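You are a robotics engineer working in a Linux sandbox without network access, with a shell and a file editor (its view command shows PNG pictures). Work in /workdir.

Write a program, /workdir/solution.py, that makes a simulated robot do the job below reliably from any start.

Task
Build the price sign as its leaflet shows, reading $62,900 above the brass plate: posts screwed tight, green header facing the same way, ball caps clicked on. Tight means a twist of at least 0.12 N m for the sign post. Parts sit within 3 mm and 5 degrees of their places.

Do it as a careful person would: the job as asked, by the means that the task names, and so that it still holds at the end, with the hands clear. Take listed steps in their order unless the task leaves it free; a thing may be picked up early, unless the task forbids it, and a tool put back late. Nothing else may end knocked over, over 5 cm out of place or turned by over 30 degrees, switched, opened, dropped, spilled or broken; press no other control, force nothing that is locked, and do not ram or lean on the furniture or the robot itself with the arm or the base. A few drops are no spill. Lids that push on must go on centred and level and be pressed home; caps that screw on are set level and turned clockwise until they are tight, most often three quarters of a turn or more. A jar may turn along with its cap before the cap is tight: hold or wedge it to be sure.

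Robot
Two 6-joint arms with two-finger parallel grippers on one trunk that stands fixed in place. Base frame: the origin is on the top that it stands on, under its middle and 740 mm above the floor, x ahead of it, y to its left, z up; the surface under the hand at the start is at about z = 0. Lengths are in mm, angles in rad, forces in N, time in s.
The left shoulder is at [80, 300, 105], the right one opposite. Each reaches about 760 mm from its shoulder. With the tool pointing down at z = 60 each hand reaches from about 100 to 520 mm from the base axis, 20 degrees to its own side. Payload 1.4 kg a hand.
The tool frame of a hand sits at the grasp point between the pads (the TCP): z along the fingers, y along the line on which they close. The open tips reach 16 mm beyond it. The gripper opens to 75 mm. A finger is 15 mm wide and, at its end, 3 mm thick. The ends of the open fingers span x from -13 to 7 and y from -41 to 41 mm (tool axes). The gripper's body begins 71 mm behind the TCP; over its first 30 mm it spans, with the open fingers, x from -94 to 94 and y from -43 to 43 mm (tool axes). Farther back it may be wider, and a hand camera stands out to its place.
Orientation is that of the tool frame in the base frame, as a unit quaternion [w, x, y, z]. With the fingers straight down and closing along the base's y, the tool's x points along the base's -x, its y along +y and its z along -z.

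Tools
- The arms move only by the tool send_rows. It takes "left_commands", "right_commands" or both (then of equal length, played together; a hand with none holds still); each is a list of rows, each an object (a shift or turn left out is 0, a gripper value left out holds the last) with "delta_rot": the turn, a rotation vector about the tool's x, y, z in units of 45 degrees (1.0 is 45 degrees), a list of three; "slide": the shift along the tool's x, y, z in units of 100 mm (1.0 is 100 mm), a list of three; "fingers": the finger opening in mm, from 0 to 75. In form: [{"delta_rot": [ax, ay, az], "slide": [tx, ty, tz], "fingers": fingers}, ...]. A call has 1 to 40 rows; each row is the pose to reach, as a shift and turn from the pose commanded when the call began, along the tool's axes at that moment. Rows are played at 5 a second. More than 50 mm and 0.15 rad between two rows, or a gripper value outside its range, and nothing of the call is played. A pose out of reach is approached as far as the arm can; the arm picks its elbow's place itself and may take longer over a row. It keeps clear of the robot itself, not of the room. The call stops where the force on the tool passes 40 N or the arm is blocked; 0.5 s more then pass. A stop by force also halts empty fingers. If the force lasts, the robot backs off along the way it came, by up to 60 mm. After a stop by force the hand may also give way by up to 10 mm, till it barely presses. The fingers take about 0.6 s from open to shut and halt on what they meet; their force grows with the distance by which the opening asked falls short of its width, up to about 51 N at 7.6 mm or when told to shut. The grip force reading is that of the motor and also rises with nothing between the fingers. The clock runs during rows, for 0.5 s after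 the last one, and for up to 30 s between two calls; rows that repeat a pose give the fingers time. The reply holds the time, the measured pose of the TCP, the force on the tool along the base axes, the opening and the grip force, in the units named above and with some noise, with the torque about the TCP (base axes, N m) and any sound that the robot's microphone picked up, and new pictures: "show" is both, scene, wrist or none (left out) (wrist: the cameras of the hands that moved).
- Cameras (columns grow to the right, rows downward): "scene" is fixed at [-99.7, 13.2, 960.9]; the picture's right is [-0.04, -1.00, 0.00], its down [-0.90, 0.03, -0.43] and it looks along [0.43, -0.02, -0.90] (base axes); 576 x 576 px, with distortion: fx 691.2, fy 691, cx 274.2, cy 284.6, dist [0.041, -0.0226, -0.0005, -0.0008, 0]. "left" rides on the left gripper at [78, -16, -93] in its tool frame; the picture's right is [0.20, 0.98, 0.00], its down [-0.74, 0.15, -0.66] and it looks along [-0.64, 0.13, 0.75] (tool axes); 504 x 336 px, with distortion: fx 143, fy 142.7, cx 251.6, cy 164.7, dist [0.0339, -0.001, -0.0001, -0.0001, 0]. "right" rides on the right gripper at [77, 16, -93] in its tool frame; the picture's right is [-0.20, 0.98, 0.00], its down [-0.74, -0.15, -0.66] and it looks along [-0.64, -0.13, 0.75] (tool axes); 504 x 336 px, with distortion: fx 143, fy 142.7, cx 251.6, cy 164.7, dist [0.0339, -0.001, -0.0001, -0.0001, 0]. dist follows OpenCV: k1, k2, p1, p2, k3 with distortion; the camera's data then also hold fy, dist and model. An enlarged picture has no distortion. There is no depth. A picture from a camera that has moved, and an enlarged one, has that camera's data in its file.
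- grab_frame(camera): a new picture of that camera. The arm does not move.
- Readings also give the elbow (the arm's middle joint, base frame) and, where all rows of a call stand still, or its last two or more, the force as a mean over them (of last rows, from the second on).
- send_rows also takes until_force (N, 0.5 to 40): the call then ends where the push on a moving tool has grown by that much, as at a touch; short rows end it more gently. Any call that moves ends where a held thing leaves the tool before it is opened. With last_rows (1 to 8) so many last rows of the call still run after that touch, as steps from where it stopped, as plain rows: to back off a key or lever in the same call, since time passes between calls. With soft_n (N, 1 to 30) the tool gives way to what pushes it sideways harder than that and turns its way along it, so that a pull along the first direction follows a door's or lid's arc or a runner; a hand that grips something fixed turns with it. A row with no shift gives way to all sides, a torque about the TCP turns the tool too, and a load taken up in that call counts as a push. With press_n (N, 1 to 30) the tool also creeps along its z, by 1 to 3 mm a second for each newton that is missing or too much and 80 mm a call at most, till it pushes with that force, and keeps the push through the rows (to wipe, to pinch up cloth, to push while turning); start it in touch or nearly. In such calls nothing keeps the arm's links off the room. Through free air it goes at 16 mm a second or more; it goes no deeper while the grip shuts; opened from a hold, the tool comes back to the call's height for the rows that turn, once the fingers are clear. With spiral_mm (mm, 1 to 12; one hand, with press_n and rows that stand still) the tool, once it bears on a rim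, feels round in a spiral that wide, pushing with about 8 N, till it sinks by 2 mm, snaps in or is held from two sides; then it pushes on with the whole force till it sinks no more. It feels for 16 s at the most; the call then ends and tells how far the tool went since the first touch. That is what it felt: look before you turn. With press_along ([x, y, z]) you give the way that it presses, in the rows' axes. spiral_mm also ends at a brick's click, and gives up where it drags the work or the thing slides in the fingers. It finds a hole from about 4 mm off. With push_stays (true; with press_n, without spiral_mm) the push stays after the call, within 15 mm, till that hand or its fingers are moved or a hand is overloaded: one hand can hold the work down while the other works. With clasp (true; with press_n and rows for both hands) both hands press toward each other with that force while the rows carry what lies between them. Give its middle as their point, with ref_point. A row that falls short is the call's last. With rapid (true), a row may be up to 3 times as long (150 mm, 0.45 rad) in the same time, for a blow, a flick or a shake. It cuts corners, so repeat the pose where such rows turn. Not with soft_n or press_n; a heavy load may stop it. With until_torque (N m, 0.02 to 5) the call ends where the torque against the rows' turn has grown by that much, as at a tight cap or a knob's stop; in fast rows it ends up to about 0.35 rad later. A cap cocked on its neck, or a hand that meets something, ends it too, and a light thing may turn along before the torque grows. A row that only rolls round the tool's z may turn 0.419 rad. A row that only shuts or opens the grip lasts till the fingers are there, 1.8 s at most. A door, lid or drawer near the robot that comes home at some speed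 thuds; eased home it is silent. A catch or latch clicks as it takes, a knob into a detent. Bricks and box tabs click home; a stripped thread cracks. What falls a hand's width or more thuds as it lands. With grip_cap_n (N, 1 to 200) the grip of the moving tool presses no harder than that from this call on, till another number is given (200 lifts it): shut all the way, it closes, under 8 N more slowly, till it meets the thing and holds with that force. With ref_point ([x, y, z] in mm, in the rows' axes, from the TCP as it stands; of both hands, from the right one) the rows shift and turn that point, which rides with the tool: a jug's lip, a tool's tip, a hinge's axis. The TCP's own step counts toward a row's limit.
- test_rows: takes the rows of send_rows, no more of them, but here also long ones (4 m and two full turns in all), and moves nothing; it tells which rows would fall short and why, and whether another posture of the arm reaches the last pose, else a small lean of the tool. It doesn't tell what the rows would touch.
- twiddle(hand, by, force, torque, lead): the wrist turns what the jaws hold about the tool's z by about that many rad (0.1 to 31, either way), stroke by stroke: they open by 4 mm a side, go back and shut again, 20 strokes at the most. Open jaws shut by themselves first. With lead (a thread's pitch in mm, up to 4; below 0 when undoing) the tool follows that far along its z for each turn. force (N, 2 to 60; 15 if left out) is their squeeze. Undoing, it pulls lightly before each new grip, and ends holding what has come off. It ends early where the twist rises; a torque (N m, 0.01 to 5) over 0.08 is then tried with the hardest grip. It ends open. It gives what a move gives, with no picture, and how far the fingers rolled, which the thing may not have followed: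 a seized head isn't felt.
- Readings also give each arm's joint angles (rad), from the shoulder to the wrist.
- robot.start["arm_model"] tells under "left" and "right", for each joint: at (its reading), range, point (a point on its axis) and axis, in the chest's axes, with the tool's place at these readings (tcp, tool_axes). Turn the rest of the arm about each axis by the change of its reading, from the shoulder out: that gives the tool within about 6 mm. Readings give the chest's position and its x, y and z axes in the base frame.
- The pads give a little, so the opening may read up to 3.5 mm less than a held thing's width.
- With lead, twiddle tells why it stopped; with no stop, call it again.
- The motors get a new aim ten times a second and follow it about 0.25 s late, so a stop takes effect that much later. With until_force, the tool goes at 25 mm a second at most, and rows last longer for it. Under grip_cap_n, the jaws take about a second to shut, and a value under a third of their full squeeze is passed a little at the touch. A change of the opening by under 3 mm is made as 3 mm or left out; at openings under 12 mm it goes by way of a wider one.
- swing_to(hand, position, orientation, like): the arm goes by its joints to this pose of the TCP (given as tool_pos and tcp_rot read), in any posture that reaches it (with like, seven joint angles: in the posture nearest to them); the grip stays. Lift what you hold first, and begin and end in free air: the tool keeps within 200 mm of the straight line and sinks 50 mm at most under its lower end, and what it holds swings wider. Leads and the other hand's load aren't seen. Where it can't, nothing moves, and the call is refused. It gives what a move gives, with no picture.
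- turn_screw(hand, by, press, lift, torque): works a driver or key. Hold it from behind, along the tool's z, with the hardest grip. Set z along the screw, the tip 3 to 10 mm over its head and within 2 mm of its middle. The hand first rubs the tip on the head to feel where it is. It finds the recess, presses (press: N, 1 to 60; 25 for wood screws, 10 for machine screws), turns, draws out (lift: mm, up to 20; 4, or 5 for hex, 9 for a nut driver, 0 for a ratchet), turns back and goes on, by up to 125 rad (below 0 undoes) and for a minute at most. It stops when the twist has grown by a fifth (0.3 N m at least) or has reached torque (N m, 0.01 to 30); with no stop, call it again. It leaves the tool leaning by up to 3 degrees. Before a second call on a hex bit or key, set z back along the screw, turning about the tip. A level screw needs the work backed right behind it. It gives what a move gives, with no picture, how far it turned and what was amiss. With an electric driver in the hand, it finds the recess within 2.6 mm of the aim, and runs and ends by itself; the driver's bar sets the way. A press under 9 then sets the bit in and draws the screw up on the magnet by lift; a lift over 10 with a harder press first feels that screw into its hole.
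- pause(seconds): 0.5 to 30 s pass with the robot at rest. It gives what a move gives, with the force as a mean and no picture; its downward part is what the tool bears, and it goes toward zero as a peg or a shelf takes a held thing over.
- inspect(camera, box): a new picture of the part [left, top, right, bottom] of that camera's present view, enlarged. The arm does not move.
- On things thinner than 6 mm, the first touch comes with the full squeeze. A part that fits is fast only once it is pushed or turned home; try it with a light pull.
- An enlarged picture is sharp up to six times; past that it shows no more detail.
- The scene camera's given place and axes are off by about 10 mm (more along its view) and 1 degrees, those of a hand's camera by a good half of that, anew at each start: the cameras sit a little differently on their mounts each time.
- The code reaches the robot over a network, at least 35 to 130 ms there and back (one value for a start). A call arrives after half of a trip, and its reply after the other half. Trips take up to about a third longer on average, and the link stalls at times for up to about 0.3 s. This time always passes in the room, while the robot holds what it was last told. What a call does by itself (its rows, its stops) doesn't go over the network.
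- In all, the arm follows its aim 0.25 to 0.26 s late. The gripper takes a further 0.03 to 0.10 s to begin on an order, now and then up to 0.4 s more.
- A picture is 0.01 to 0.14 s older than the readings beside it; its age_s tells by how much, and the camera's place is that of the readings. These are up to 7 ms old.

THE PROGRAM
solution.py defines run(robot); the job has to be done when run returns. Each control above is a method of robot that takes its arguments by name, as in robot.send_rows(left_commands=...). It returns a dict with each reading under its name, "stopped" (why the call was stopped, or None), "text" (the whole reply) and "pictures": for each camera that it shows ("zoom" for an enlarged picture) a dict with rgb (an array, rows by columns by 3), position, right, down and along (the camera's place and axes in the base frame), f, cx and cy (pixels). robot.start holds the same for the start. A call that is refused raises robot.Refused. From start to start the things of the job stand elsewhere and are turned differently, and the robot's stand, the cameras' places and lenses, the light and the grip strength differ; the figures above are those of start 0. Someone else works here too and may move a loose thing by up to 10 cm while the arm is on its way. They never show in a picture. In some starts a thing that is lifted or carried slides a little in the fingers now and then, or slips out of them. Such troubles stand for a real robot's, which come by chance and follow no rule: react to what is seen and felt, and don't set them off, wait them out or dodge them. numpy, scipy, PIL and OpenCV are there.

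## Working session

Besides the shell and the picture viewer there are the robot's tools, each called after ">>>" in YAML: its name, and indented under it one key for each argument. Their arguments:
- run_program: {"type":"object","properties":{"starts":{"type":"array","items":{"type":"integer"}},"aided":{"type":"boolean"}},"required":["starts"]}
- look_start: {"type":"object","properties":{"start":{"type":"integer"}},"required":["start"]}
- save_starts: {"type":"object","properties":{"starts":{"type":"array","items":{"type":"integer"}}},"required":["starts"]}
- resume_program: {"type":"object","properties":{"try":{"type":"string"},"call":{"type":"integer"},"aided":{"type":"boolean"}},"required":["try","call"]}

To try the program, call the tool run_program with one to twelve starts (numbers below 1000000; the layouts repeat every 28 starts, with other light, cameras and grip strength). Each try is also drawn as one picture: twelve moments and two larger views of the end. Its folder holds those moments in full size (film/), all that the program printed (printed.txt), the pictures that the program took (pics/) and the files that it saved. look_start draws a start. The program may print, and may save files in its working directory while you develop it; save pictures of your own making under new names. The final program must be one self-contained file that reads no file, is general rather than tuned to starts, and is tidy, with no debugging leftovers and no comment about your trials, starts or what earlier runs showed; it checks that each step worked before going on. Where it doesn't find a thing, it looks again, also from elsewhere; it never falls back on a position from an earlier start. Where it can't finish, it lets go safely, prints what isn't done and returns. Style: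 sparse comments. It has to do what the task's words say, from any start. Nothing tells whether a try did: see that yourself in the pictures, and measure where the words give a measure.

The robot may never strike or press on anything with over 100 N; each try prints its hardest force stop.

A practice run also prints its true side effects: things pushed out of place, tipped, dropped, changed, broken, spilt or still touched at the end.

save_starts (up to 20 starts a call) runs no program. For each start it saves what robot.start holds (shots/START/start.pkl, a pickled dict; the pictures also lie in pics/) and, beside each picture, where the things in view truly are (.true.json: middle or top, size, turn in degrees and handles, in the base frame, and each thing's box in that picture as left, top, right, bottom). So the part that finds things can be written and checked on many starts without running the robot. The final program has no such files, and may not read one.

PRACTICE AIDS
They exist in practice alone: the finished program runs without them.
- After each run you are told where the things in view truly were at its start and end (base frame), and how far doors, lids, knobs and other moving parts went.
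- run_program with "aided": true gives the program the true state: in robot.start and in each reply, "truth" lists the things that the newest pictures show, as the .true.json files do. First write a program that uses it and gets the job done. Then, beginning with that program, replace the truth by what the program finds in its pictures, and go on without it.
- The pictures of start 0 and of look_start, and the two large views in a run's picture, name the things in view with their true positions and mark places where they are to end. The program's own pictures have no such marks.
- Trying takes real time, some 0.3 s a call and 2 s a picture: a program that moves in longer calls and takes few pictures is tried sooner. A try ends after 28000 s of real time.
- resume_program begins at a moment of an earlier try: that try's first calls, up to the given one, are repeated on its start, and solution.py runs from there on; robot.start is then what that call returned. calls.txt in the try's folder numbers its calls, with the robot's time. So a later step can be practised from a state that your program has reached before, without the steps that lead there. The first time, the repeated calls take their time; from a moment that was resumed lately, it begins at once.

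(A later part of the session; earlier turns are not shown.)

```bash
cd /workdir && python3 build.py && wc -l src/*.py && cat src/a_geom.py src/f_arm.py
```

```text
2127 lines
   185 src/a_geom.py
   281 src/b_vision.py
    69 src/c_chain.py
   106 src/d_parts.py
   196 src/e_belief.py
   206 src/f_arm.py
   231 src/g_bench.py
   231 src/h_plan.py
   576 src/i_job.py
  2081 total
import contextlib
import itertools
import re
from collections import Counter, namedtuple

import cv2
import numpy as np
from scipy.linalg import block_diag
from scipy.spatial import ConvexHull
from scipy.spatial.distance import cdist
from scipy.spatial.transform import Rotation

# ---------------------------------------------------------------- geometry

X, Y, Z = np.eye(3)
DEG = np.pi / 180
inv = np.linalg.inv
norm = np.linalg.norm


def unit(v):
    return v / np.maximum(norm(v, axis=-1, keepdims=True), 1e-12)


def rot(v):
    return cv2.Rodrigues(np.asarray(v, float))[0]


def rotvec(R):
    return Rotation.from_matrix(R[:3, :3]).as_rotvec()


def upright(R):
    u, _, v = np.linalg.svd(R)
    return u @ v


def skew(v):
    return np.array([[0, -v[2], v[1]], [v[2], 0, -v[0]], [-v[1], v[0], 0]])


def pose(R=np.eye(3), p=(0, 0, 0)):
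    T = np.eye(4)
    T[:3, :3], T[:3, 3] = R, p
    return T


def shift(x=0., y=0., z=0.):
    return pose(p=(x, y, z))


def turn(axis, angle):
    return pose(rot(axis * angle))


def flat(x, y, yaw, z=0.):
    return pose(rot(Z * yaw), (x, y, z))


def twist(v):
    return pose(rot(v[3:6]), v[:3])


def untwist(T):
    return np.r_[T[:3, 3], rotvec(T)]


def adjoint(T):
    R = T[:3, :3]
    return np.block([[R, skew(T[:3, 3]) @ R], [np.zeros((3, 3)), R]])


def apply(T, pts):
    return np.asarray(pts) @ T[:3, :3].T + T[:3, 3]


def yaw_of(T):
    return np.arctan2(T[1, 0], T[0, 0])


def angle_between(a, b):
    return np.arccos(np.clip(unit(a) @ unit(b), -1, 1))


def blend(A, B, t):
    return pose(A[:3, :3] @ rot(t * rotvec(inv(A) @ B)), (1 - t) * A[:3, 3] + t * B[:3, 3])


class Solid:
    """A convex body with its faces and edges."""

    def __init__(self, pts):
        self.pts = pts = np.asarray(pts, float)
        hull = ConvexHull(pts)
        self.planes = hull.equations[np.unique(hull.equations.round(4) + 0., axis=0, return_index=True)[1]]
        edges = []
        for i, (corners, others) in enumerate(zip(hull.simplices, hull.neighbors)):
            for k, j in enumerate(others):
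                n, m = hull.equations[i, :3], hull.equations[j, :3]
                if i < j and n @ m < 0.99999:
                    edges.append([*pts[np.delete(corners, k)], n, m])
        self.edges = np.array(edges)
        crate = np.c_[np.r_[np.eye(3), -np.eye(3)], np.r_[-pts.max(0), pts.min(0)]]
        self.bounds = crate if len(self.planes) > 10 else np.unique(np.r_[crate, self.planes].round(4) + 0., axis=0)

    def outline(self, eye, step):
        """Points on the silhouette seen from eye, with their tangents and outward directions."""
        a, b, n, m = self.edges.transpose(1, 0, 2)
        rim = (((eye - a) * n).sum(1) > 0) != (((eye - a) * m).sum(1) > 0)
        return sample_edges(a[rim], b[rim], (n + m)[rim], step)

    def hides(self, eye, pts, reach=0.995):
        """Whether the sight line from eye to each point passes through this body."""
        height = self.planes[:, :3] @ eye + self.planes[:, 3]
        rate = (pts - eye) @ self.planes[:, :3].T
        rate[np.abs(rate) < 1e-9] = 1e-9
        t = -height / rate
        enter = np.where(rate < 0, t, 0).max(1)
        return enter < np.minimum(np.where(rate > 0, t, np.inf).min(1), reach)

    def distance(self, pts):
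        """A lower bound on the distance of points from this body."""
        return np.max(self.bounds[:, :3] @ pts.T + self.bounds[:, 3:], 0)


def sample_edges(a, b, outward, step):
    count = np.maximum(1, np.round(norm(b - a, axis=1) / step)).astype(int)
    k = np.repeat(np.arange(len(a)), count)
    t = (np.arange(len(k)) - np.repeat(np.cumsum(count) - count, count) + 0.5) / count[k]
    return a[k] + t[:, None] * (b - a)[k], unit(b - a)[k], unit(outward)[k]


def box(x, y, z):
    return Solid(list(itertools.product(x, y, z)))


def lathe(*profile, sides=24, x=0.):
    a = np.arange(sides) * 2 * np.pi / sides
    return Solid([(x + r * np.cos(t), r * np.sin(t), z) for r, z in profile for t in a])


def passes_near(eye, pts, centres, radii):
    """Whether the sight line from eye to each point meets one of the balls."""
    length = norm(pts - eye, axis=1)[:, None]
    ahead = (pts - eye) @ (centres - eye).T / length
    nearest = np.clip(ahead, 0, length)
    return (((centres - eye) ** 2).sum(1) - 2 * nearest * ahead + nearest ** 2 < np.square(radii)).any(1)


class Shape:
    """Convex solids of given materials; rims are the edges of openings in upward faces."""

    def __init__(self, *solids, rims=()):
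        self.solids, self.rims = solids, np.array(rims, float).reshape(-1, 3, 3)
        self.material = solids[0][1]
        self.pts = np.vstack([solid.pts for solid, _ in solids])
        self.centre = (self.pts.min(0) + self.pts.max(0)) / 2
        self.radius = norm(self.pts - self.centre, axis=1).max()
        skin = np.vstack([self.pts] + [sample_edges(s.edges[:, 0], s.edges[:, 1], s.edges[:, 2], 8)[0] for s, _ in solids])
        self.skin = skin[np.unique((skin / 13).round(), axis=0, return_index=True)[1]]

    def hides(self, eye, pts, reach=0.995):
        hidden = passes_near(eye, pts, self.centre[None], self.radius)
        if hidden.any():
            hidden[hidden] = np.any([solid.hides(eye, pts[hidden], reach) for solid, _ in self.solids], 0)
        return hidden

    def distance(self, pts):
        return np.min([solid.distance(pts) for solid, _ in self.solids], 0)

    def contours(self, eye, step):
        """For each material: visible points of the outline, their tangents and their outward directions."""
        for solid, material in self.solids:
            p, tangent, out = solid.outline(eye, step)
            side = np.cross(tangent, unit(p - eye))
            side = unit(side * np.sign((side * out).sum(1))[:, None])
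            keep = np.ones(len(p), bool)
            for other, stuff in self.solids:
                if other is not solid:
                    keep &= ~other.hides(eye, p + 0.6 * side, np.inf if stuff == material else 0.999)
            yield material, p[keep], tangent[keep], side[keep]
        if len(self.rims) and eye[2] > self.rims[0, 0, 2]:
            p, tangent, out = sample_edges(*self.rims.transpose(1, 0, 2), step)
            keep = ~self.hides(eye, p + 0.3 * Z)
            yield "rim", p[keep], tangent[keep], out[keep]


# ---------------------------------------------------------------- an arm

class Arm:
    """One arm: its readings, how it truly stands beside them, and its moves. Poses and angles are true ones."""

    PLAY, located = 0.0015, True

    def __init__(self, robot, belief, side):
        self.robot, self.belief, self.name = robot, belief, side
        self.chain = Chain(robot.start, side)
        self.offset, self.sag, self.play = (belief.enrol(6) for _ in range(3))
        self.base = Frame(belief)
        self.base.attach(belief, np.eye(4), 0, self.chain.points[0] * (1, 1, 0))
        self.doubt(1)
        self.fingers = {s: Thing(belief, kind) for s, kind in FINGERS.items()}
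        self.read_q = self.held = self.cache = self.aim = None
        self.barred, self.heard = [], ""
        self.take(robot.start)
        self.camera = Camera(belief, side, robot.start["pictures"][side], self)
        outward = flat(*self.chain.points[0, :2], np.sign(self.chain.points[0, 1]) * 70 * DEG)
        self.rest = self.chain.inverse(outward @ shift(270, 0, 260) @ DOWN @ turn(Y, -40 * DEG))

    def doubt(self, share):
        """Add that share of the first doubt about how the arm stands."""
        self.base.loosen(share * doubts(5, 5, 4, 0.8, 0.8, 0.3))
        for at, sigma in ((self.offset, np.repeat([0.008, 0.028], 3)), (self.sag, 0.006), (self.play, self.PLAY)):
            self.belief.fade(at, 1, share * sigma)

    def take(self, reply):
        def reading(key):
            return np.array(reply[f"{self.name}_{key}"], float)

        self.gap, self.force, self.moment = float(reading("finger_gap")), reading("wrist_force"), reading("moment")
        self.angles = reading("joint angles")[Chain.JOINTS]
        self.stand(pose(Rotation.from_quat(np.roll(reading("tcp_rot"), -1)).as_matrix(), reading("tool_pos")))
        self.aim = self.read
        self.heard += str(reply.get("heard", ""))
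        for s, finger in self.fingers.items():
            finger.attach(self, shift(y=s * self.gap / 2), 0)
        return reply

    def stand(self, read):
        q = self.chain.inverse(read)
        q = q if np.abs(q - self.angles).max() < 0.08 else self.angles
        if self.read_q is not None:
            keep = np.exp(-np.abs(q - self.read_q) / 0.5 - norm(q - self.read_q) / 2)
            self.belief.fade(self.play, keep, self.PLAY * np.sqrt(1 - keep ** 2))
        self.read, self.read_q, self.load = read, q, self.loads(q)

    def loads(self, q):
        """The weight's lever on each joint, roughly 1 at full reach."""
        T, points, axes = self.chain.forward(q)
        masses = [(T[..., :3, :3] @ [-40, 0, -110] + T[..., :3, 3], 6),
                  ((points[..., 2, :] + points[..., 3, :]) / 2, 3), ((points[..., 1, :] + points[..., 2, :]) / 2, 2)]
        return sum((np.cross(at[..., None, :] - points, -Z) * axes).sum(-1) * (np.arange(6) < joints)
                   for at, joints in masses) / 400

    def bend(self, load):
        x = self.belief.x
        return x[self.offset] + x[self.sag] * load + x[self.play]

    @property
    def q(self):
        return self.read_q + self.bend(self.load)

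    def forward(self, q):
        return self.chain.forward(q, self.base.pose)

    def inverse(self, T):
        return self.chain.inverse(inv(self.base.pose) @ T)

    def stance(self):
        key = np.r_[self.q, self.belief.x[self.base.at]]
        if self.cache is None or (self.cache[0] != key).any():
            self.cache = key, self.forward(self.q), {}
        return self.cache[1]

    @property
    def pose(self):
        return self.stance()[0]

    def rates(self):
        _, points, axes = self.stance()
        screws = np.c_[np.cross(points, axes), axes].T
        J = self.base.rates()
        J[:, self.offset], J[:, self.sag], J[:, self.play] = screws, screws * self.load, screws
        return J

    def readings_for(self, q):
        return q - self.bend(self.loads(q - self.bend(self.load)))

    def margin(self, q):
        return self.chain.margin(self.readings_for(q))

    def balls(self, q, gap):
        """Centres and radii of balls that enclose the gripper and the links; the fingers come first."""
        T, points, _ = self.forward(q)
        tool = np.vstack([(FINGER_BALLS + [0, gap / 2, 0, 0]) * [1, s, 1, 1] for s in (-1, 1)]
                         + [PALM_BALLS, [*self.camera.rel[:3, 3], 23]])
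        links = [points[..., j, :] * (1 - t) + points[..., j + 1, :] * t
                 for j, steps in ((1, 4), (2, 5), (3, 2), (4, 1)) for t in np.arange(steps) / steps][1:]
        centres = tool[:, :3] @ np.swapaxes(T[..., :3, :3], -1, -2) + T[..., None, :3, 3]
        return np.concatenate([centres, np.stack(links, -2)], -2), np.r_[tool[:, 3], np.full(len(links), 48)]

    def own_room(self, q, centres, radii):
        """How far balls are from the arm's own upper link, column and foot plate."""
        points = self.forward(q)[1]
        foot, gaps = points[:, :1] * (1, 1, 0), []
        for a, b, radius in ((points[:, 1:2], points[:, 2:3], 38), (foot, points[:, 1:2], 52),
                             (foot + 20 * X - 85 * Y, foot + 20 * X + 85 * Y, 28)):
            t = np.clip(((centres - a) * (b - a)).sum(-1) / ((b - a) ** 2).sum(-1), 0, 1)
            gaps.append(norm(centres - a - t[..., None] * (b - a), axis=-1) - radii - radius)
        return np.min(gaps, (0, 2))

    def hides(self, _, eye, pts):
        self.stance()
        if self.gap not in self.cache[2]:
            self.cache[2][self.gap] = self.balls(self.q, self.gap)
        centres, radii = self.cache[2][self.gap]
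        keep = (radii > 8) & (norm(centres - eye, axis=1) > radii + 20)
        return passes_near(eye, pts, centres[keep], radii[keep] + 0.008 * norm(centres[keep] - eye, axis=1))

    def commands(self, rows, **extra):
        return {f"{self.name}_commands": [{"delta_rot": (rotvec(D) * 4 / np.pi).tolist(),
                                           "slide": (D[:3, 3] / 100).tolist(), **extra} for D in rows]}

    def send(self, rows, fingers=None, bearing=False, **options):
        """Play rows, given as poses relative to the aim: where the tool tends to come to rest under its command.

        With bearing, something below may keep the tool from getting down to its aim.
        """
        extra = {} if fingers is None else {"fingers": float(np.clip(fingers, 0, 75))}
        aim = self.aim @ rows[-1]
        reply = self.take(self.robot.send_rows(**self.commands(rows, **extra), **options))
        short = shift(z=(aim - self.read)[2, 3])
        if "row's line" in (reply["stopped"] or ""):
            self.aim = inv(short) @ aim
        elif not (reply["stopped"] or fell_short(reply)):
            share = min(1, 0.3 + norm(untwist(rows[-1]) * np.repeat([1, 200], 3)) / 80)
            self.aim = blend(aim, short @ self.read if bearing else self.read, share)
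        log(f"  {self.name} {len(rows)} rows", options, "at", self.pose[:3, 3].round(1), "F", self.force, "M", self.moment, "gap", self.gap, reply["stopped"], reply["clock"])  #dbg
        return reply

    def rollable(self, angles):
        """The last of these turns about the tool's z that the robot can make."""
        if len(angles):
            text = self.robot.test_rows(**self.commands([turn(Z, angle) for angle in angles]))["text"]
            short = re.search(r"fall short: row (\d+)", text)
            angles = angles[:int(short[1]) - 1] if short else angles
        return angles[-1] if len(angles) else 0.

    def reaches(self, q):
        rows = self.rows_to(np.linspace(self.q, q, 21)[1:])
        return "no clear posture" not in self.robot.test_rows(**self.commands(rows))["text"]

    def rows_to(self, qs):
        model = self.chain.forward(self.read_q)[0]
        return inv(self.aim) @ self.read @ inv(model) @ self.chain.forward(self.readings_for(qs))[0]

    def follow(self, path, **options):
        """Go through a list of joint angles; returns the last reply."""
        fine = np.vstack([np.linspace(a, b, int(np.abs(b - a).max() / 0.01) + 2) for a, b in zip(path, path[1:])])
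        T = self.chain.forward(fine)[0]
        steps = np.maximum(norm(np.diff(T[:, :3, 3], axis=0), axis=1) / 32, norm(np.diff(T[:, :3, :3], axis=0), axis=(1, 2)) / 0.15)
        way = np.r_[0, np.cumsum(steps)]
        count = int(way[-1]) + 1
        marks = np.r_[np.linspace(0, way[-1], count + 1)[1:-1], way[-1] - min(0.3, way[-1] / count / 2), way[-1]]
        qs = np.stack([np.interp(marks, way, angles) for angles in fine.T], 1)
        parts = np.array_split(qs, (len(qs) - 1) // 24 + 1)
        for part in parts:
            rows = self.rows_to(part)
            rows = np.concatenate([between(np.eye(4), rows[0], 40), rows[1:]])
            reply = self.send(rows, **{k: v for k, v in options.items() if k != "show" or part is parts[-1]})
            if reply["stopped"]:
                break
        return reply

    def row_to(self, T):
        row = self.rows_to(self.inverse(T))
        return inv(self.pose) @ T if np.isnan(row).any() else row

    def move(self, T, step=25., hold=0, **options):
        """Go straight to a pose nearby."""
        goal = self.row_to(T)
        return self.send(between(np.eye(4), goal, step) + [goal] * hold, **options)

    def grip(self, gap, **options):
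        return self.send([np.eye(4)] * 3, fingers=gap, **options)

    def roll(self, angle, step, **options):
        return self.send([turn(Z, a) for a in np.linspace(0, angle, int(abs(angle) / step) + 2)[1:]], **options)

    def lost_hold(self):
        return self.held is not None and self.gap < self.held.kind.grasps[self.held.grasp].width - 5


def fell_short(reply):
    return "out of reach" in reply["text"]


def between(A, B, step):
    """Poses from just after A to B, at most step mm apart."""
    count = int(max(norm(B[:3, 3] - A[:3, 3]) / step, norm(rotvec(inv(A) @ B)) / 0.12)) + 1
    return [blend(A, B, t) for t in np.arange(1, count + 1) / count]
```

```bash
cd /workdir && cat src/i_job.py
```

```text
# ---------------------------------------------------------------- looking and handling

TAPS = 20


class Landing:
    """The way of a held thing down to its site."""

    def __init__(self, arm, site, spin):
        self.arm, self.thing, self.site, self.spin = arm, arm.held, site, spin

    def seat(self):
        return self.site.anchor.pose @ self.site.rel @ self.spin

    def tool(self, x=0., y=0., z=0., yaw=0.):
        """The tool's pose that holds the thing so far off its seat."""
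        return shift(x, y, z) @ self.seat() @ turn(Z, yaw) @ inv(self.thing.rel)

    def offset(self):
        return np.r_[(self.thing.pose - self.seat())[:3, 3], yaw_of(inv(self.seat()) @ self.thing.pose)]

    def descend(self, force, x=0., y=0., yaw=0., depth=4):
        """Go down till the thing bears with that force; returns how high above its seat it stays."""
        self.arm.move(self.tool(x, y, -depth, yaw), step=2.5, until_force=force)
        return self.height()

    def tap(self, x, y, yaw):
        """Lift the thing a little and set it down softly elsewhere; returns how far it sank."""
        level = self.offset()[2]
        self.arm.send([self.arm.row_to(self.tool(x, y, level + z, yaw)) for z in (6, 6, 6, 6, 3, 0.5, -2, -4)], bearing=True)
        return level - self.height()

    def height(self):
        if self.arm.lost_hold():
            raise Trouble(f"the {self.thing.name} slipped from the fingers")
        log("  left", (self.offset() * [1, 1, 1, 57.3]).round(2), (self.arm.pose[:3, :3].T @ np.r_[self.offset()[:2], 0]).round(1))  #dbg
        return self.offset()[2]

    def strayed(self):
        return norm(self.offset()[:2]) > 5

    def feel(self, slack, dice):
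        """Tap on the likeliest places of the opening in turn, till the thing is down to slack above its seat."""
        lever = self.thing.shape.pts[:, 0].max()
        guesses = dice.normal(size=(800, 3)) * [1.5, 1.5, 0 if self.thing.kind.round else 0.8]
        odds, near = np.ones(len(guesses)), np.exp(-cdist(guesses, guesses, "sqeuclidean") / 1.5)
        for _ in range(TAPS):
            odds *= 1 - 0.85 * np.exp(-((guesses - self.offset()[[0, 1, 3]] * [1, 1, lever]) ** 2).sum(1) / 1.3)
            if self.tap(*guesses[(near @ odds).argmax()] / [1, 1, lever]) > 2.2:
                if self.strayed():
                    break
                if self.descend(6, *self.offset()[[0, 1, 3]]) <= slack:
                    return True
        return False


class Hands:
    """Looking, picking up and setting down."""

    def __init__(self, robot):
        self.bench = Bench(robot)
        self.planner = Planner(self.bench)

    def travel(self, arm, goal, fingers=None, margin=22, **options):
        if np.isnan(goal).any():
            raise Trouble(f"the place is out of the {arm.name} arm's reach")
        path = self.planner.route(arm, goal, max(arm.gap, fingers or 0), margin)
        reply = arm.follow(path, fingers=fingers, **options)
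        if reply["stopped"]:
            raise Trouble(f"the {arm.name} arm was stopped: {reply['stopped']}")
        return reply

    def go(self, arm, T, step=12, **options):
        reply = arm.move(T, step, **options)
        log("  err", (arm.pose - T)[:3, 3].round(2), (rotvec(inv(T) @ arm.pose) / DEG).round(2))  #dbg
        if reply["stopped"]:
            raise Trouble(f"the {arm.name} hand was stopped: {reply['stopped']}")
        if fell_short(reply) and norm((arm.pose - T)[:3, 3]) > 3:
            arm.barred.append(arm.inverse(T))
            raise Trouble(f"the {arm.name} arm fell short")

    def park(self, arm):
        if np.abs(arm.q - arm.rest).max() > 0.15:
            self.travel(arm, arm.rest)

    def wake(self):
        """Find each hand camera's place from its view of the fingers, and clear the scene camera's view."""
        for arm in self.bench.arms:
            self.look_at_fingers(arm)
            arm.follow([arm.q, self.planner.raised(arm, arm.q, 45), self.planner.raised(arm, arm.q, 130), arm.rest])

    def look_at_fingers(self, arm):
        fingers = list(arm.fingers.values())
        self.bench.observe([self.bench.zoom(arm.camera, np.vstack([f.points() for f in fingers]), border=1.4)], fingers)

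    def look(self, arm, things, pts=None, reply=None):
        """Update things with the hand's camera, in a zoom on pts or in the whole view; tells which are amiss."""
        bench = self.bench
        pic = bench.shoot(arm.camera, reply) if pts is None else bench.zoom(arm.camera, pts, most=3)
        shares = bench.check([pic], things, bench.landmarks(pts is None))
        return pic, [thing for thing in things if shares.get(thing, 1) < SEEN]

    def view(self, arm, things, pts, facing, but=()):
        """Go to where the hand's camera sees points from the side that they face, and take a close picture."""
        self.park(self.bench.other(arm))
        q = self.planner.vantage(arm, pts, facing, but=[*things, *but])
        if q is None:
            return None
        self.look(arm, [], reply=self.travel(arm, q, 55, margin=40, show="wrist"))
        return self.look(arm, things, pts)[0]

    def calibrate(self, arm):
        """Learn how an arm truly stands beside its readings, from overhead views of the plinth and the rack."""
        bench, wanted = self.bench, 3
        self.park(bench.other(arm))
        arm.doubt(0.5)
        for thing, near in zip([bench.plinth, bench.rack] * 3, (280, 230, 170, 300, 220, 250)):
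            q = self.planner.vantage(arm, thing.points(), near=near, margin=60, but=bench.things)
            if q is None:
                continue
            pic = bench.shoot(arm.camera, self.travel(arm, q, margin=50, show="wrist"))
            before = bench.belief.state()
            if bench.observe([pic], bench.landmarks(True)).get(thing, 0) < 0.6:
                bench.belief.restore(before)
            elif not (wanted := wanted - 1):
                return

    def arms_for(self, pts):
        return sorted(self.bench.arms, key=lambda arm: norm(arm.chain.points[0] - pts.mean(0)))

    def survey(self):
        """Bring the places of all things up to date: from the scene camera, and from the hands where that fails."""
        bench = self.bench
        for arm in bench.arms:
            self.park(arm)
        pic = bench.shoot(bench.scene)
        bench.forget_moved(pic)
        bench.search(pic)
        snap([pic], bench.located(), bench)  #dbg
        for y, x in itertools.product((330, 110, -110, -330), (160, 400)):
            if all(thing.located for thing in bench.things[1:]):
                return
            pts = np.array([x, y, 20.]) + 70 * np.array([X, Y, -X, -Y])
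            arm = self.arms_for(pts)[0]
            self.park(bench.other(arm))
            q = self.planner.vantage(arm, pts, near=200, margin=90, but=bench.things)
            if q is not None:
                bench.search(self.look(arm, [], reply=self.travel(arm, q, margin=90, show="wrist"))[0])

    def read(self, things):
        """Read the faces of things that stand or lie together, from either side."""
        bench = self.bench
        for side, rank in itertools.product((1, -1), (0, 1)):
            things = [thing for thing in things if thing.located and thing.sign is None]
            if not things:
                return
            pts = np.vstack([apply(thing.pose, [(x, 0, z) for x in (-21, 21) for z in (14, 66)]) for thing in things])
            arm, facing = self.arms_for(pts)[rank], -side * things[0].pose[:3, 1]
            if facing[2] > -0.5 and not arm.held and (pic := self.view(arm, things, pts, facing, bench.tiles)):
                for thing in things:
                    bench.read(pic, thing)
                self.look_at_fingers(arm)

    def find_plate(self):
        """Make the plinth's front the side that bears the brass plate."""
        bench, plinth = self.bench, self.bench.plinth

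        def plate():
            return apply(plinth.pose, [(x, -36, z) for x in (-50, 50) for z in (10, 24)])

        if bench.shows_plate(bench.zoom(bench.scene, plate())):
            return
        plain = []
        for side in ("far", "near"):
            plinth.redefine(turn(Z, np.pi))
            views = (self.view(arm, [plinth], plate(), -plinth.pose[:3, 1]) for arm in self.arms_for(plate()))
            if pic := next(filter(None, views), None):
                if bench.shows_plate(pic):
                    return
                plain.append(side)
        if len(plain) != 1:
            raise Trouble("the brass plate was not found")
        if plain == ["near"]:
            plinth.redefine(turn(Z, np.pi))

    def surround(self, thing, arm, k, hold):
        """Bring the open fingers round a thing."""
        grasp = thing.kind.grasps[k]
        log("PICK", thing.name, thing.sign, arm.name, k, thing.pose[:3, 3].round(1))  #dbg

        def goal():
            return thing.pose @ hold.spin @ grasp.pose

        reply = self.travel(arm, arm.inverse(self.planner.above(arm, goal(), thing)), grasp.width + OPENING, show="wrist")
        if thing.parent is self.bench.belief:
            thing.loosen(on_table(1, 30 / thing.shape.radius))
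        amiss = self.look(arm, [thing], reply=reply)[1]
        self.go(arm, self.planner.above(arm, goal(), thing))
        if self.look(arm, [thing], thing.points())[1] and amiss:
            thing.seen = False
            raise Trouble(f"the {thing.name} is not where it was")
        self.go(arm, goal(), 8, until_force=15)
        self.look(arm, [thing], thing.points())
        self.go(arm, goal())

    def close_on(self, thing, arm, k, force=200):
        width = thing.kind.grasps[k].width
        arm.grip(0, grip_cap_n=force)
        if not width - 4.5 < arm.gap < width + 2:
            arm.grip(width + OPENING)
            raise Trouble(f"the fingers did not close on the {thing.name}")

    def leave(self, thing, arm):
        """Open the fingers, lift the hand and look back at a thing."""
        arm.grip(arm.gap + OPENING)
        arm.move(self.planner.above(arm, arm.pose, thing), 12)
        thing.seen = not self.look(arm, [thing], thing.points())[1]

    def pick(self, thing, arm, k, hold):
        grasp = thing.kind.grasps[k]
        self.surround(thing, arm, k, hold)
        self.close_on(thing, arm, k)
        rel = squeezed(inv(arm.pose) @ thing.pose @ hold.spin, grasp) @ inv(hold.spin)
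        thing.attach(arm, rel, ROLLING / 3 if thing.kind is CAP else GRIPPED, grasp.back * Z)
        arm.held, thing.grasp, thing.site, start = thing, k, None, arm.pose
        self.go(arm, shift(*hold.out[0]) @ start, 8)
        if hold.out[1][:2].any():
            self.go(arm, shift(*hold.out[1]) @ start)
        if thing.kind is CAP:
            self.look(arm, [thing], thing.points())

    def put(self, arm, site, hold, fit):
        bench, thing, landing = self.bench, arm.held, Landing(arm, site, hold.spin)
        log("PUT", thing.name, arm.name, landing.seat()[:3, 3].round(1))  #dbg
        watched = [thing] + [site.anchor] * (site.anchor is not bench.belief)

        def look():
            return self.look(arm, watched, np.r_[thing.points(), apply(landing.seat(), thing.shape.pts)])[1]

        reply = self.travel(arm, arm.inverse(landing.tool(*hold.out[1])), show="wrist")
        amiss = self.look(arm, watched, reply=reply)[1]
        self.go(arm, landing.tool(*hold.out[1]))
        if hold.out[1][:2].any():
            self.go(arm, landing.tool(*hold.out[0]))
        if site.anchor in look() and site.anchor in amiss:
            raise Trouble(f"the {site.anchor.name} is not where it was")
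        for _ in range(3):
            for height in (8, 3.5):
                self.go(arm, landing.tool(z=site.entry + height), hold=1)
                look()
            seated = fit(landing)
            if site.anchor is not bench.belief:
                site.anchor.loosen(on_table(1, 0.3))
            if seated:
                look()
                if not site.entry or landing.height() < site.entry - 2 and not landing.strayed():
                    break
            self.go(arm, shift(z=site.entry + 10 - landing.height()) @ arm.pose, 6)
            thing.loosen(bench.freedom(thing) / 2)
            look()
        else:
            raise Trouble(f"the {thing.name} would not go into its place")
        log("  rel", untwist(inv(landing.seat()) @ thing.pose).round(2))  #dbg
        seat = shift(z=max(0, landing.height() - 1) * (site.anchor is not bench.belief)) @ site.rel @ hold.spin
        thing.attach(site.anchor, seat, on_table(1.5, 2) if site.anchor is bench.belief else IN_SLOT + doubts(0, 0, 1, 0, 0, 0))
        arm.held, thing.site = None, site
        self.leave(thing, arm)

    def lower(self, landing, slack=6.5):
        """Lower the held thing, feeling for the opening if it stops short; tells whether it went down."""
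        if landing.descend(6) > slack and landing.site.entry and not landing.feel(slack, self.planner.dice):
            return False
        return landing.descend(8, *landing.offset()[[0, 1, 3]]) < slack + 3

    def attainable(self, arm, tools):
        """Ask the robot about tool poses, and bar those that it cannot take."""
        blocked = [q for q in arm.inverse(np.array(tools)) if not arm.reaches(q)]
        arm.barred += blocked
        log("BARRED" if blocked else "", blocked)  #dbg
        return not blocked

    def bring(self, thing, site, fit):
        """Take a thing to a site, setting it down and taking it anew on the way where the arm needs that."""
        bench, planner = self.bench, self.planner
        trusted = thing.parent not in bench.arms
        for _ in range(20):
            if held := thing.parent in bench.arms:
                starts = {(thing.parent, thing.grasp): 0}
                plan = planner.onward(thing, site, starts, trusted) or planner.onward(thing, site, starts)
            else:
                holds = planner.holds(thing, thing.pose, 0 if thing.parent is bench.belief else 12, askew=True)
                plan, trusted = planner.onward(thing, site, prices(holds)), True
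            if plan is None:
                break
            _, (arm, k), stop, hold = plan
            self.park(bench.other(arm))
            tool = inv(thing.rel) if held else thing.kind.grasps[k].pose
            places = [stop.anchor.pose @ stop.rel @ hold.spin] + ([] if held else [thing.pose @ holds[arm, k].spin])
            if not self.attainable(arm, [place @ tool for place in places]):
                continue
            if not held:
                self.pick(thing, arm, k, holds[arm, k])
                continue
            self.put(arm, stop, hold, fit if stop is site else self.lower)
            if stop is site:
                return
        raise Trouble(f"no way was found to bring the {thing.name} to its place")

    def return_to(self, thing):
        """Bring the fingers round a part that is in its place; returns the arm and the grasp."""
        holds = self.planner.holds(thing, thing.pose, 0, thing.site.grasps, askew=True)
        for (arm, k), hold in sorted(holds.items(), key=lambda item: item[1].cost):
            self.park(self.bench.other(arm))
            if self.attainable(arm, [thing.pose @ hold.spin @ thing.kind.grasps[k].pose]):
                self.surround(thing, arm, k, hold)
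                return arm, k
        raise Trouble(f"the {thing.name} is out of reach")

    def back_off(self):
        """Note what has left the fingers and lift the hands clear."""
        for arm in self.bench.arms:
            if arm.lost_hold():
                log("DROPPED", arm.held.name)  #dbg
                arm.held.lose()
                arm.held = None
            if arm.pose[2, 3] < 150:
                arm.follow([arm.q, self.planner.raised(arm, arm.q, 35)])

    def let_go(self, arm):
        """Set down what a hand holds on a free place or, failing that, right below the hand."""
        thing = arm.held
        with contextlib.suppress(Trouble):
            if plan := self.planner.aside(thing, {(arm, thing.grasp): 0}):
                self.put(arm, *plan[1:], self.lower)
        if arm.held:
            for _ in range(5):
                height = thing.points()[:, 2].min()
                if height < 0 or arm.move(shift(z=-min(height + 4, 80)) @ arm.pose, 4, until_force=6)["stopped"]:
                    break
            thing.attach(self.bench.belief, thing.pose, on_table(3, 5))
            arm.held = None
            self.leave(thing, arm)


def squeezed(rel, grasp):
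    """A part's pose in the tool once the pads have centred it and laid it along themselves."""
    wanted = inv(grasp.pose)
    off = untwist(rel @ inv(wanted))
    return twist(off * [1, 0, 1, 0, 1, 0]) @ wanted


# ---------------------------------------------------------------- the job

TWIST, PUSH = 0.2, 26

Step = namedtuple("Step", "name parts sign site fit fasten", defaults=[None])


class Job(Hands):
    def __init__(self, robot):
        super().__init__(robot)
        self.steps, self.done, self.front_known = list(self.leaflet()), {}, False

    def leaflet(self):
        """The steps in the leaflet's order."""
        bench, plinth = self.bench, self.bench.plinth
        ends, shoulder = (("left", -STUD_X), ("right", STUD_X)), POST_FOOT + POST_SHOULDER
        for k, sign in enumerate(PRICE):
            yield Step(f"tile {k + 1}", bench.tiles, sign, Site(plinth, plinth_slot(k), PLINTH_TOP - SLOT_FLOOR), self.lower)
        for name, x in ends:
            yield Step(f"{name} post", bench.posts, None, Site(plinth, shift(x, 0, POST_FOOT), 11.5, [0]), self.start_thread, self.tighten)
        yield Step("header", [bench.header], HEADING, Site(plinth, shift(z=shoulder), 24), self.lower)
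        for name, x in ends:
            yield Step(f"{name} cap", bench.caps, None, Site(plinth, shift(x, 0, shoulder + BAR), 12), self.push_on, self.click)

    def roll_range(self, arm, gap, sense):
        """How far the hand can roll one way without meeting anything."""
        angles = sense * np.arange(0.12, 4.2, 0.12)
        q = arm.inverse(np.array([arm.pose @ turn(Z, angle) for angle in angles]))
        free = (arm.margin(q) > 0.05) & (self.planner.room(arm, q, gap, self.bench.posts, slack=SLACK) > 0)
        return arm.rollable(angles[:np.argmin(np.r_[free, False])])

    def spin_on(self, arm):
        """A quick stroke with a light grip, which slips before the thread can suffer."""
        arm.grip(0, grip_cap_n=12)
        before = arm.read_q[5]  #dbg
        arm.roll(self.roll_range(arm, 20, 1), 0.3, until_torque=0.1)
        log("  SPIN", round(arm.read_q[5] - before, 2))  #dbg

    def meets_torque(self, arm):
        """A short, slow stroke with the grip as it is; tells whether the twist rose."""
        before = arm.read_q[5]  #dbg
        stopped = arm.roll(min(0.5, self.roll_range(arm, 20, 1)), 0.04, until_torque=TWIST)["stopped"]
        log("  STROKE", round(arm.read_q[5] - before, 2), bool(stopped), round(yaw_of(self.bench.plinth.pose) / DEG, 1))  #dbg
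        return "torque" in (stopped or "")

    def start_thread(self, landing):
        seated = self.lower(landing, slack=8.5)
        if seated:
            self.spin_on(landing.arm)
        return seated

    def tighten(self, post):
        """Turn a post stroke by stroke until two slow strokes with the hardest grip meet the torque."""
        site, plinth = post.site, self.bench.plinth
        post.attach(plinth, site.rel @ shift(z=3), SCREWED * [1, 1, 3, 1, 1, 1])
        arm, k = self.return_to(post)
        for _ in range(24):
            arm.roll(self.roll_range(arm, 32, -1), 0.38, fingers=32)
            plinth.loosen(on_table(1, 0.3))
            post.loosen(doubts(0, 0, 1.5, 0, 0, 0))
            self.look(arm, [post], np.r_[post.points(), apply(post.pose, 45 * np.array([X, Y, -X, -Y]))])
            axis = plinth.pose @ site.rel @ shift(z=70) @ DOWN
            self.go(arm, axis @ turn(Z, yaw_of(inv(axis) @ arm.pose)), hold=1)
            self.close_on(post, arm, k)
            log("  POSTZ", (post.rel - site.rel)[2, 3].round(2))  #dbg
            if self.meets_torque(arm) and self.meets_torque(arm):
                break
            self.spin_on(arm)
            arm.grip(32)
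        else:
            raise Trouble("the post did not get tight")
        plinth.loosen(on_table(1, 0.5))
        self.leave(post, arm)

    def push_on(self, landing):
        landing.arm.heard = ""
        if landing.descend(6) > 10 and not landing.feel(10, self.planner.dice):
            return False
        height = landing.descend(PUSH, *landing.offset()[[0, 1, 3]], depth=25)
        return "snap" in landing.arm.heard or height < 8

    def click(self, cap):
        """Press a cap home with a fresh, straight grip, unless it was heard to snap on."""
        for attempt in range(3):
            if any("snap" in arm.heard for arm in self.bench.arms):
                break
            if attempt == 2:
                raise Trouble("the cap did not click")
            arm, k = self.return_to(cap)
            self.close_on(cap, arm, k)
            arm.move(shift(z=-30) @ arm.pose, step=2, until_force=PUSH + 5)
            cap.loosen(doubts(0, 0, 3, 0, 0, 0))
            self.bench.plinth.loosen(on_table(1, 0.3))
            self.leave(cap, arm)
        for arm in self.bench.arms:
            arm.heard = ""

    def make_room(self, cap):
        """Move a cap aside early if the growing sign would shut it in."""
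        planner = self.planner

        def costs():
            return prices(planner.holds(cap, cap.pose, 0, askew=True))

        now = costs()
        planner.foreseen = [(step.parts[0].shape, step.site.anchor.pose @ step.site.rel) for step in self.steps[:-2]]
        shut_in = now and min(costs().values(), default=np.inf) > min(now.values()) + 4
        site = min((step.site for step in self.steps[-2:]), key=lambda site: norm((site.anchor.pose @ site.rel - cap.pose)[:3, 3]))
        plan = shut_in and planner.onward(cap, site, now, direct=False)
        planner.foreseen = []
        if plan:
            self.bring(cap, plan[2], self.lower)

    def choose(self, step):
        free = [part for part in step.parts if part.located and part.sign == step.sign and part not in self.done.values()]
        if not free:
            raise Trouble("the part was not found")
        place = (step.site.anchor.pose @ step.site.rel)[:3, 3]
        return min(free, key=lambda part: (part.parent not in self.bench.arms, norm(part.pose[:3, 3] - place)))

    def perform(self, step):
        part = self.choose(step)
        if part.site is not step.site:
            self.bring(part, step.site, step.fit)
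        if step.fasten:
            step.fasten(part)
        log("  FINAL", untwist(inv(step.site.rel) @ part.rel).round(2))  #dbg
        self.confirm(part)
        self.done[step.name] = part

    def confirm(self, part):
        """Check that a part sits in its place; one that was missed there is first looked for from elsewhere."""
        pts = apply(part.pose, part.shape.centre + part.shape.radius / 4 * np.array([X, -X, Z, -Z]))
        for arm in self.arms_for(pts):
            if not part.seen:
                log("  MISSED", part.name)  #dbg
                part.loosen(doubts(0.5, 0.5, 3, 1, 1, 1))
                pic = self.view(arm, [], pts, Z, self.bench.things)
                part.seen = pic and not self.look(arm, [part], part.points())[1]
        if not part.seen:
            part.lose()
            raise Trouble(f"the {part.name} is not in its place")
        if (part.rel - part.site.rel)[2, 3] > 5:
            part.site = None
            raise Trouble(f"the {part.name} is not fully home")

    def review(self):
        """With the hands clear, look over all that is built."""
        bench = self.bench
        for arm in bench.arms:
            self.park(arm)
        parts = list(self.done.values())
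        shares = bench.check([bench.zoom(bench.scene, np.vstack([part.points() for part in parts]))], [bench.plinth], parts)
        for name, part in list(self.done.items()):
            part.seen = shares.get(part, 1) > SEEN
            del self.done[name]
            self.confirm(part)
            self.done[name] = part

    def prepare(self):
        """Find the things, and learn what is still unknown about their faces."""
        bench = self.bench
        self.survey()
        if not (bench.plinth.located and bench.rack.located):
            raise Trouble("the plinth and the rack were not both found")
        for arm in bench.arms:
            self.calibrate(arm)
        if not self.front_known:
            self.find_plate()
            self.front_known = True
        for left in (True, False):
            self.read([tile for tile in bench.tiles if tile.parent is bench.rack and (tile.rel[0, 3] < 0) == left])
        for thing in (*bench.tiles, bench.header):
            if thing.parent is bench.belief:
                self.read([thing])
        log("SIGNS", [tile.sign for tile in bench.tiles], bench.header.sign)  #dbg
        for cap in bench.caps:
            if cap.parent is bench.belief and not self.done:
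                self.make_room(cap)

    def undone(self):
        return [step for step in self.steps if step.name not in self.done]

    def build(self):
        """Work through the steps; after a setback, look at everything anew and go on."""
        setbacks = Counter()
        self.wake()
        while True:
            try:
                self.back_off()
                self.prepare()
                for step in self.undone():
                    log("STEP", step.name)  #dbg
                    self.perform(step)
                return self.review()
            except (Trouble, self.bench.robot.Refused) as trouble:
                log("TROUBLE", trouble)  #dbg
                print(f"Setback with {len(self.done)} steps done: {trouble}")
                setbacks[len(self.done)] += 1
                if setbacks[len(self.done)] == 6:
                    return

    def finish(self):
        """Leave the hands empty and clear."""
        self.back_off()
        for arm in self.bench.arms:
            if arm.held:
                self.let_go(arm)
            with contextlib.suppress(Trouble):
                self.park(arm)


def run(robot):
    robot = Recorder(robot)  #dbg
    job = Job(robot)
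    for stage in (job.build, job.finish):
        try:
            stage()
        except Exception as error:
            traceback.print_exc()  #dbg
            print(f"Broke off: {error!r}")
    undone = [step.name for step in job.undone()]
    print("Not done: " + ", ".join(undone) if undone else "The sign is built.")
```

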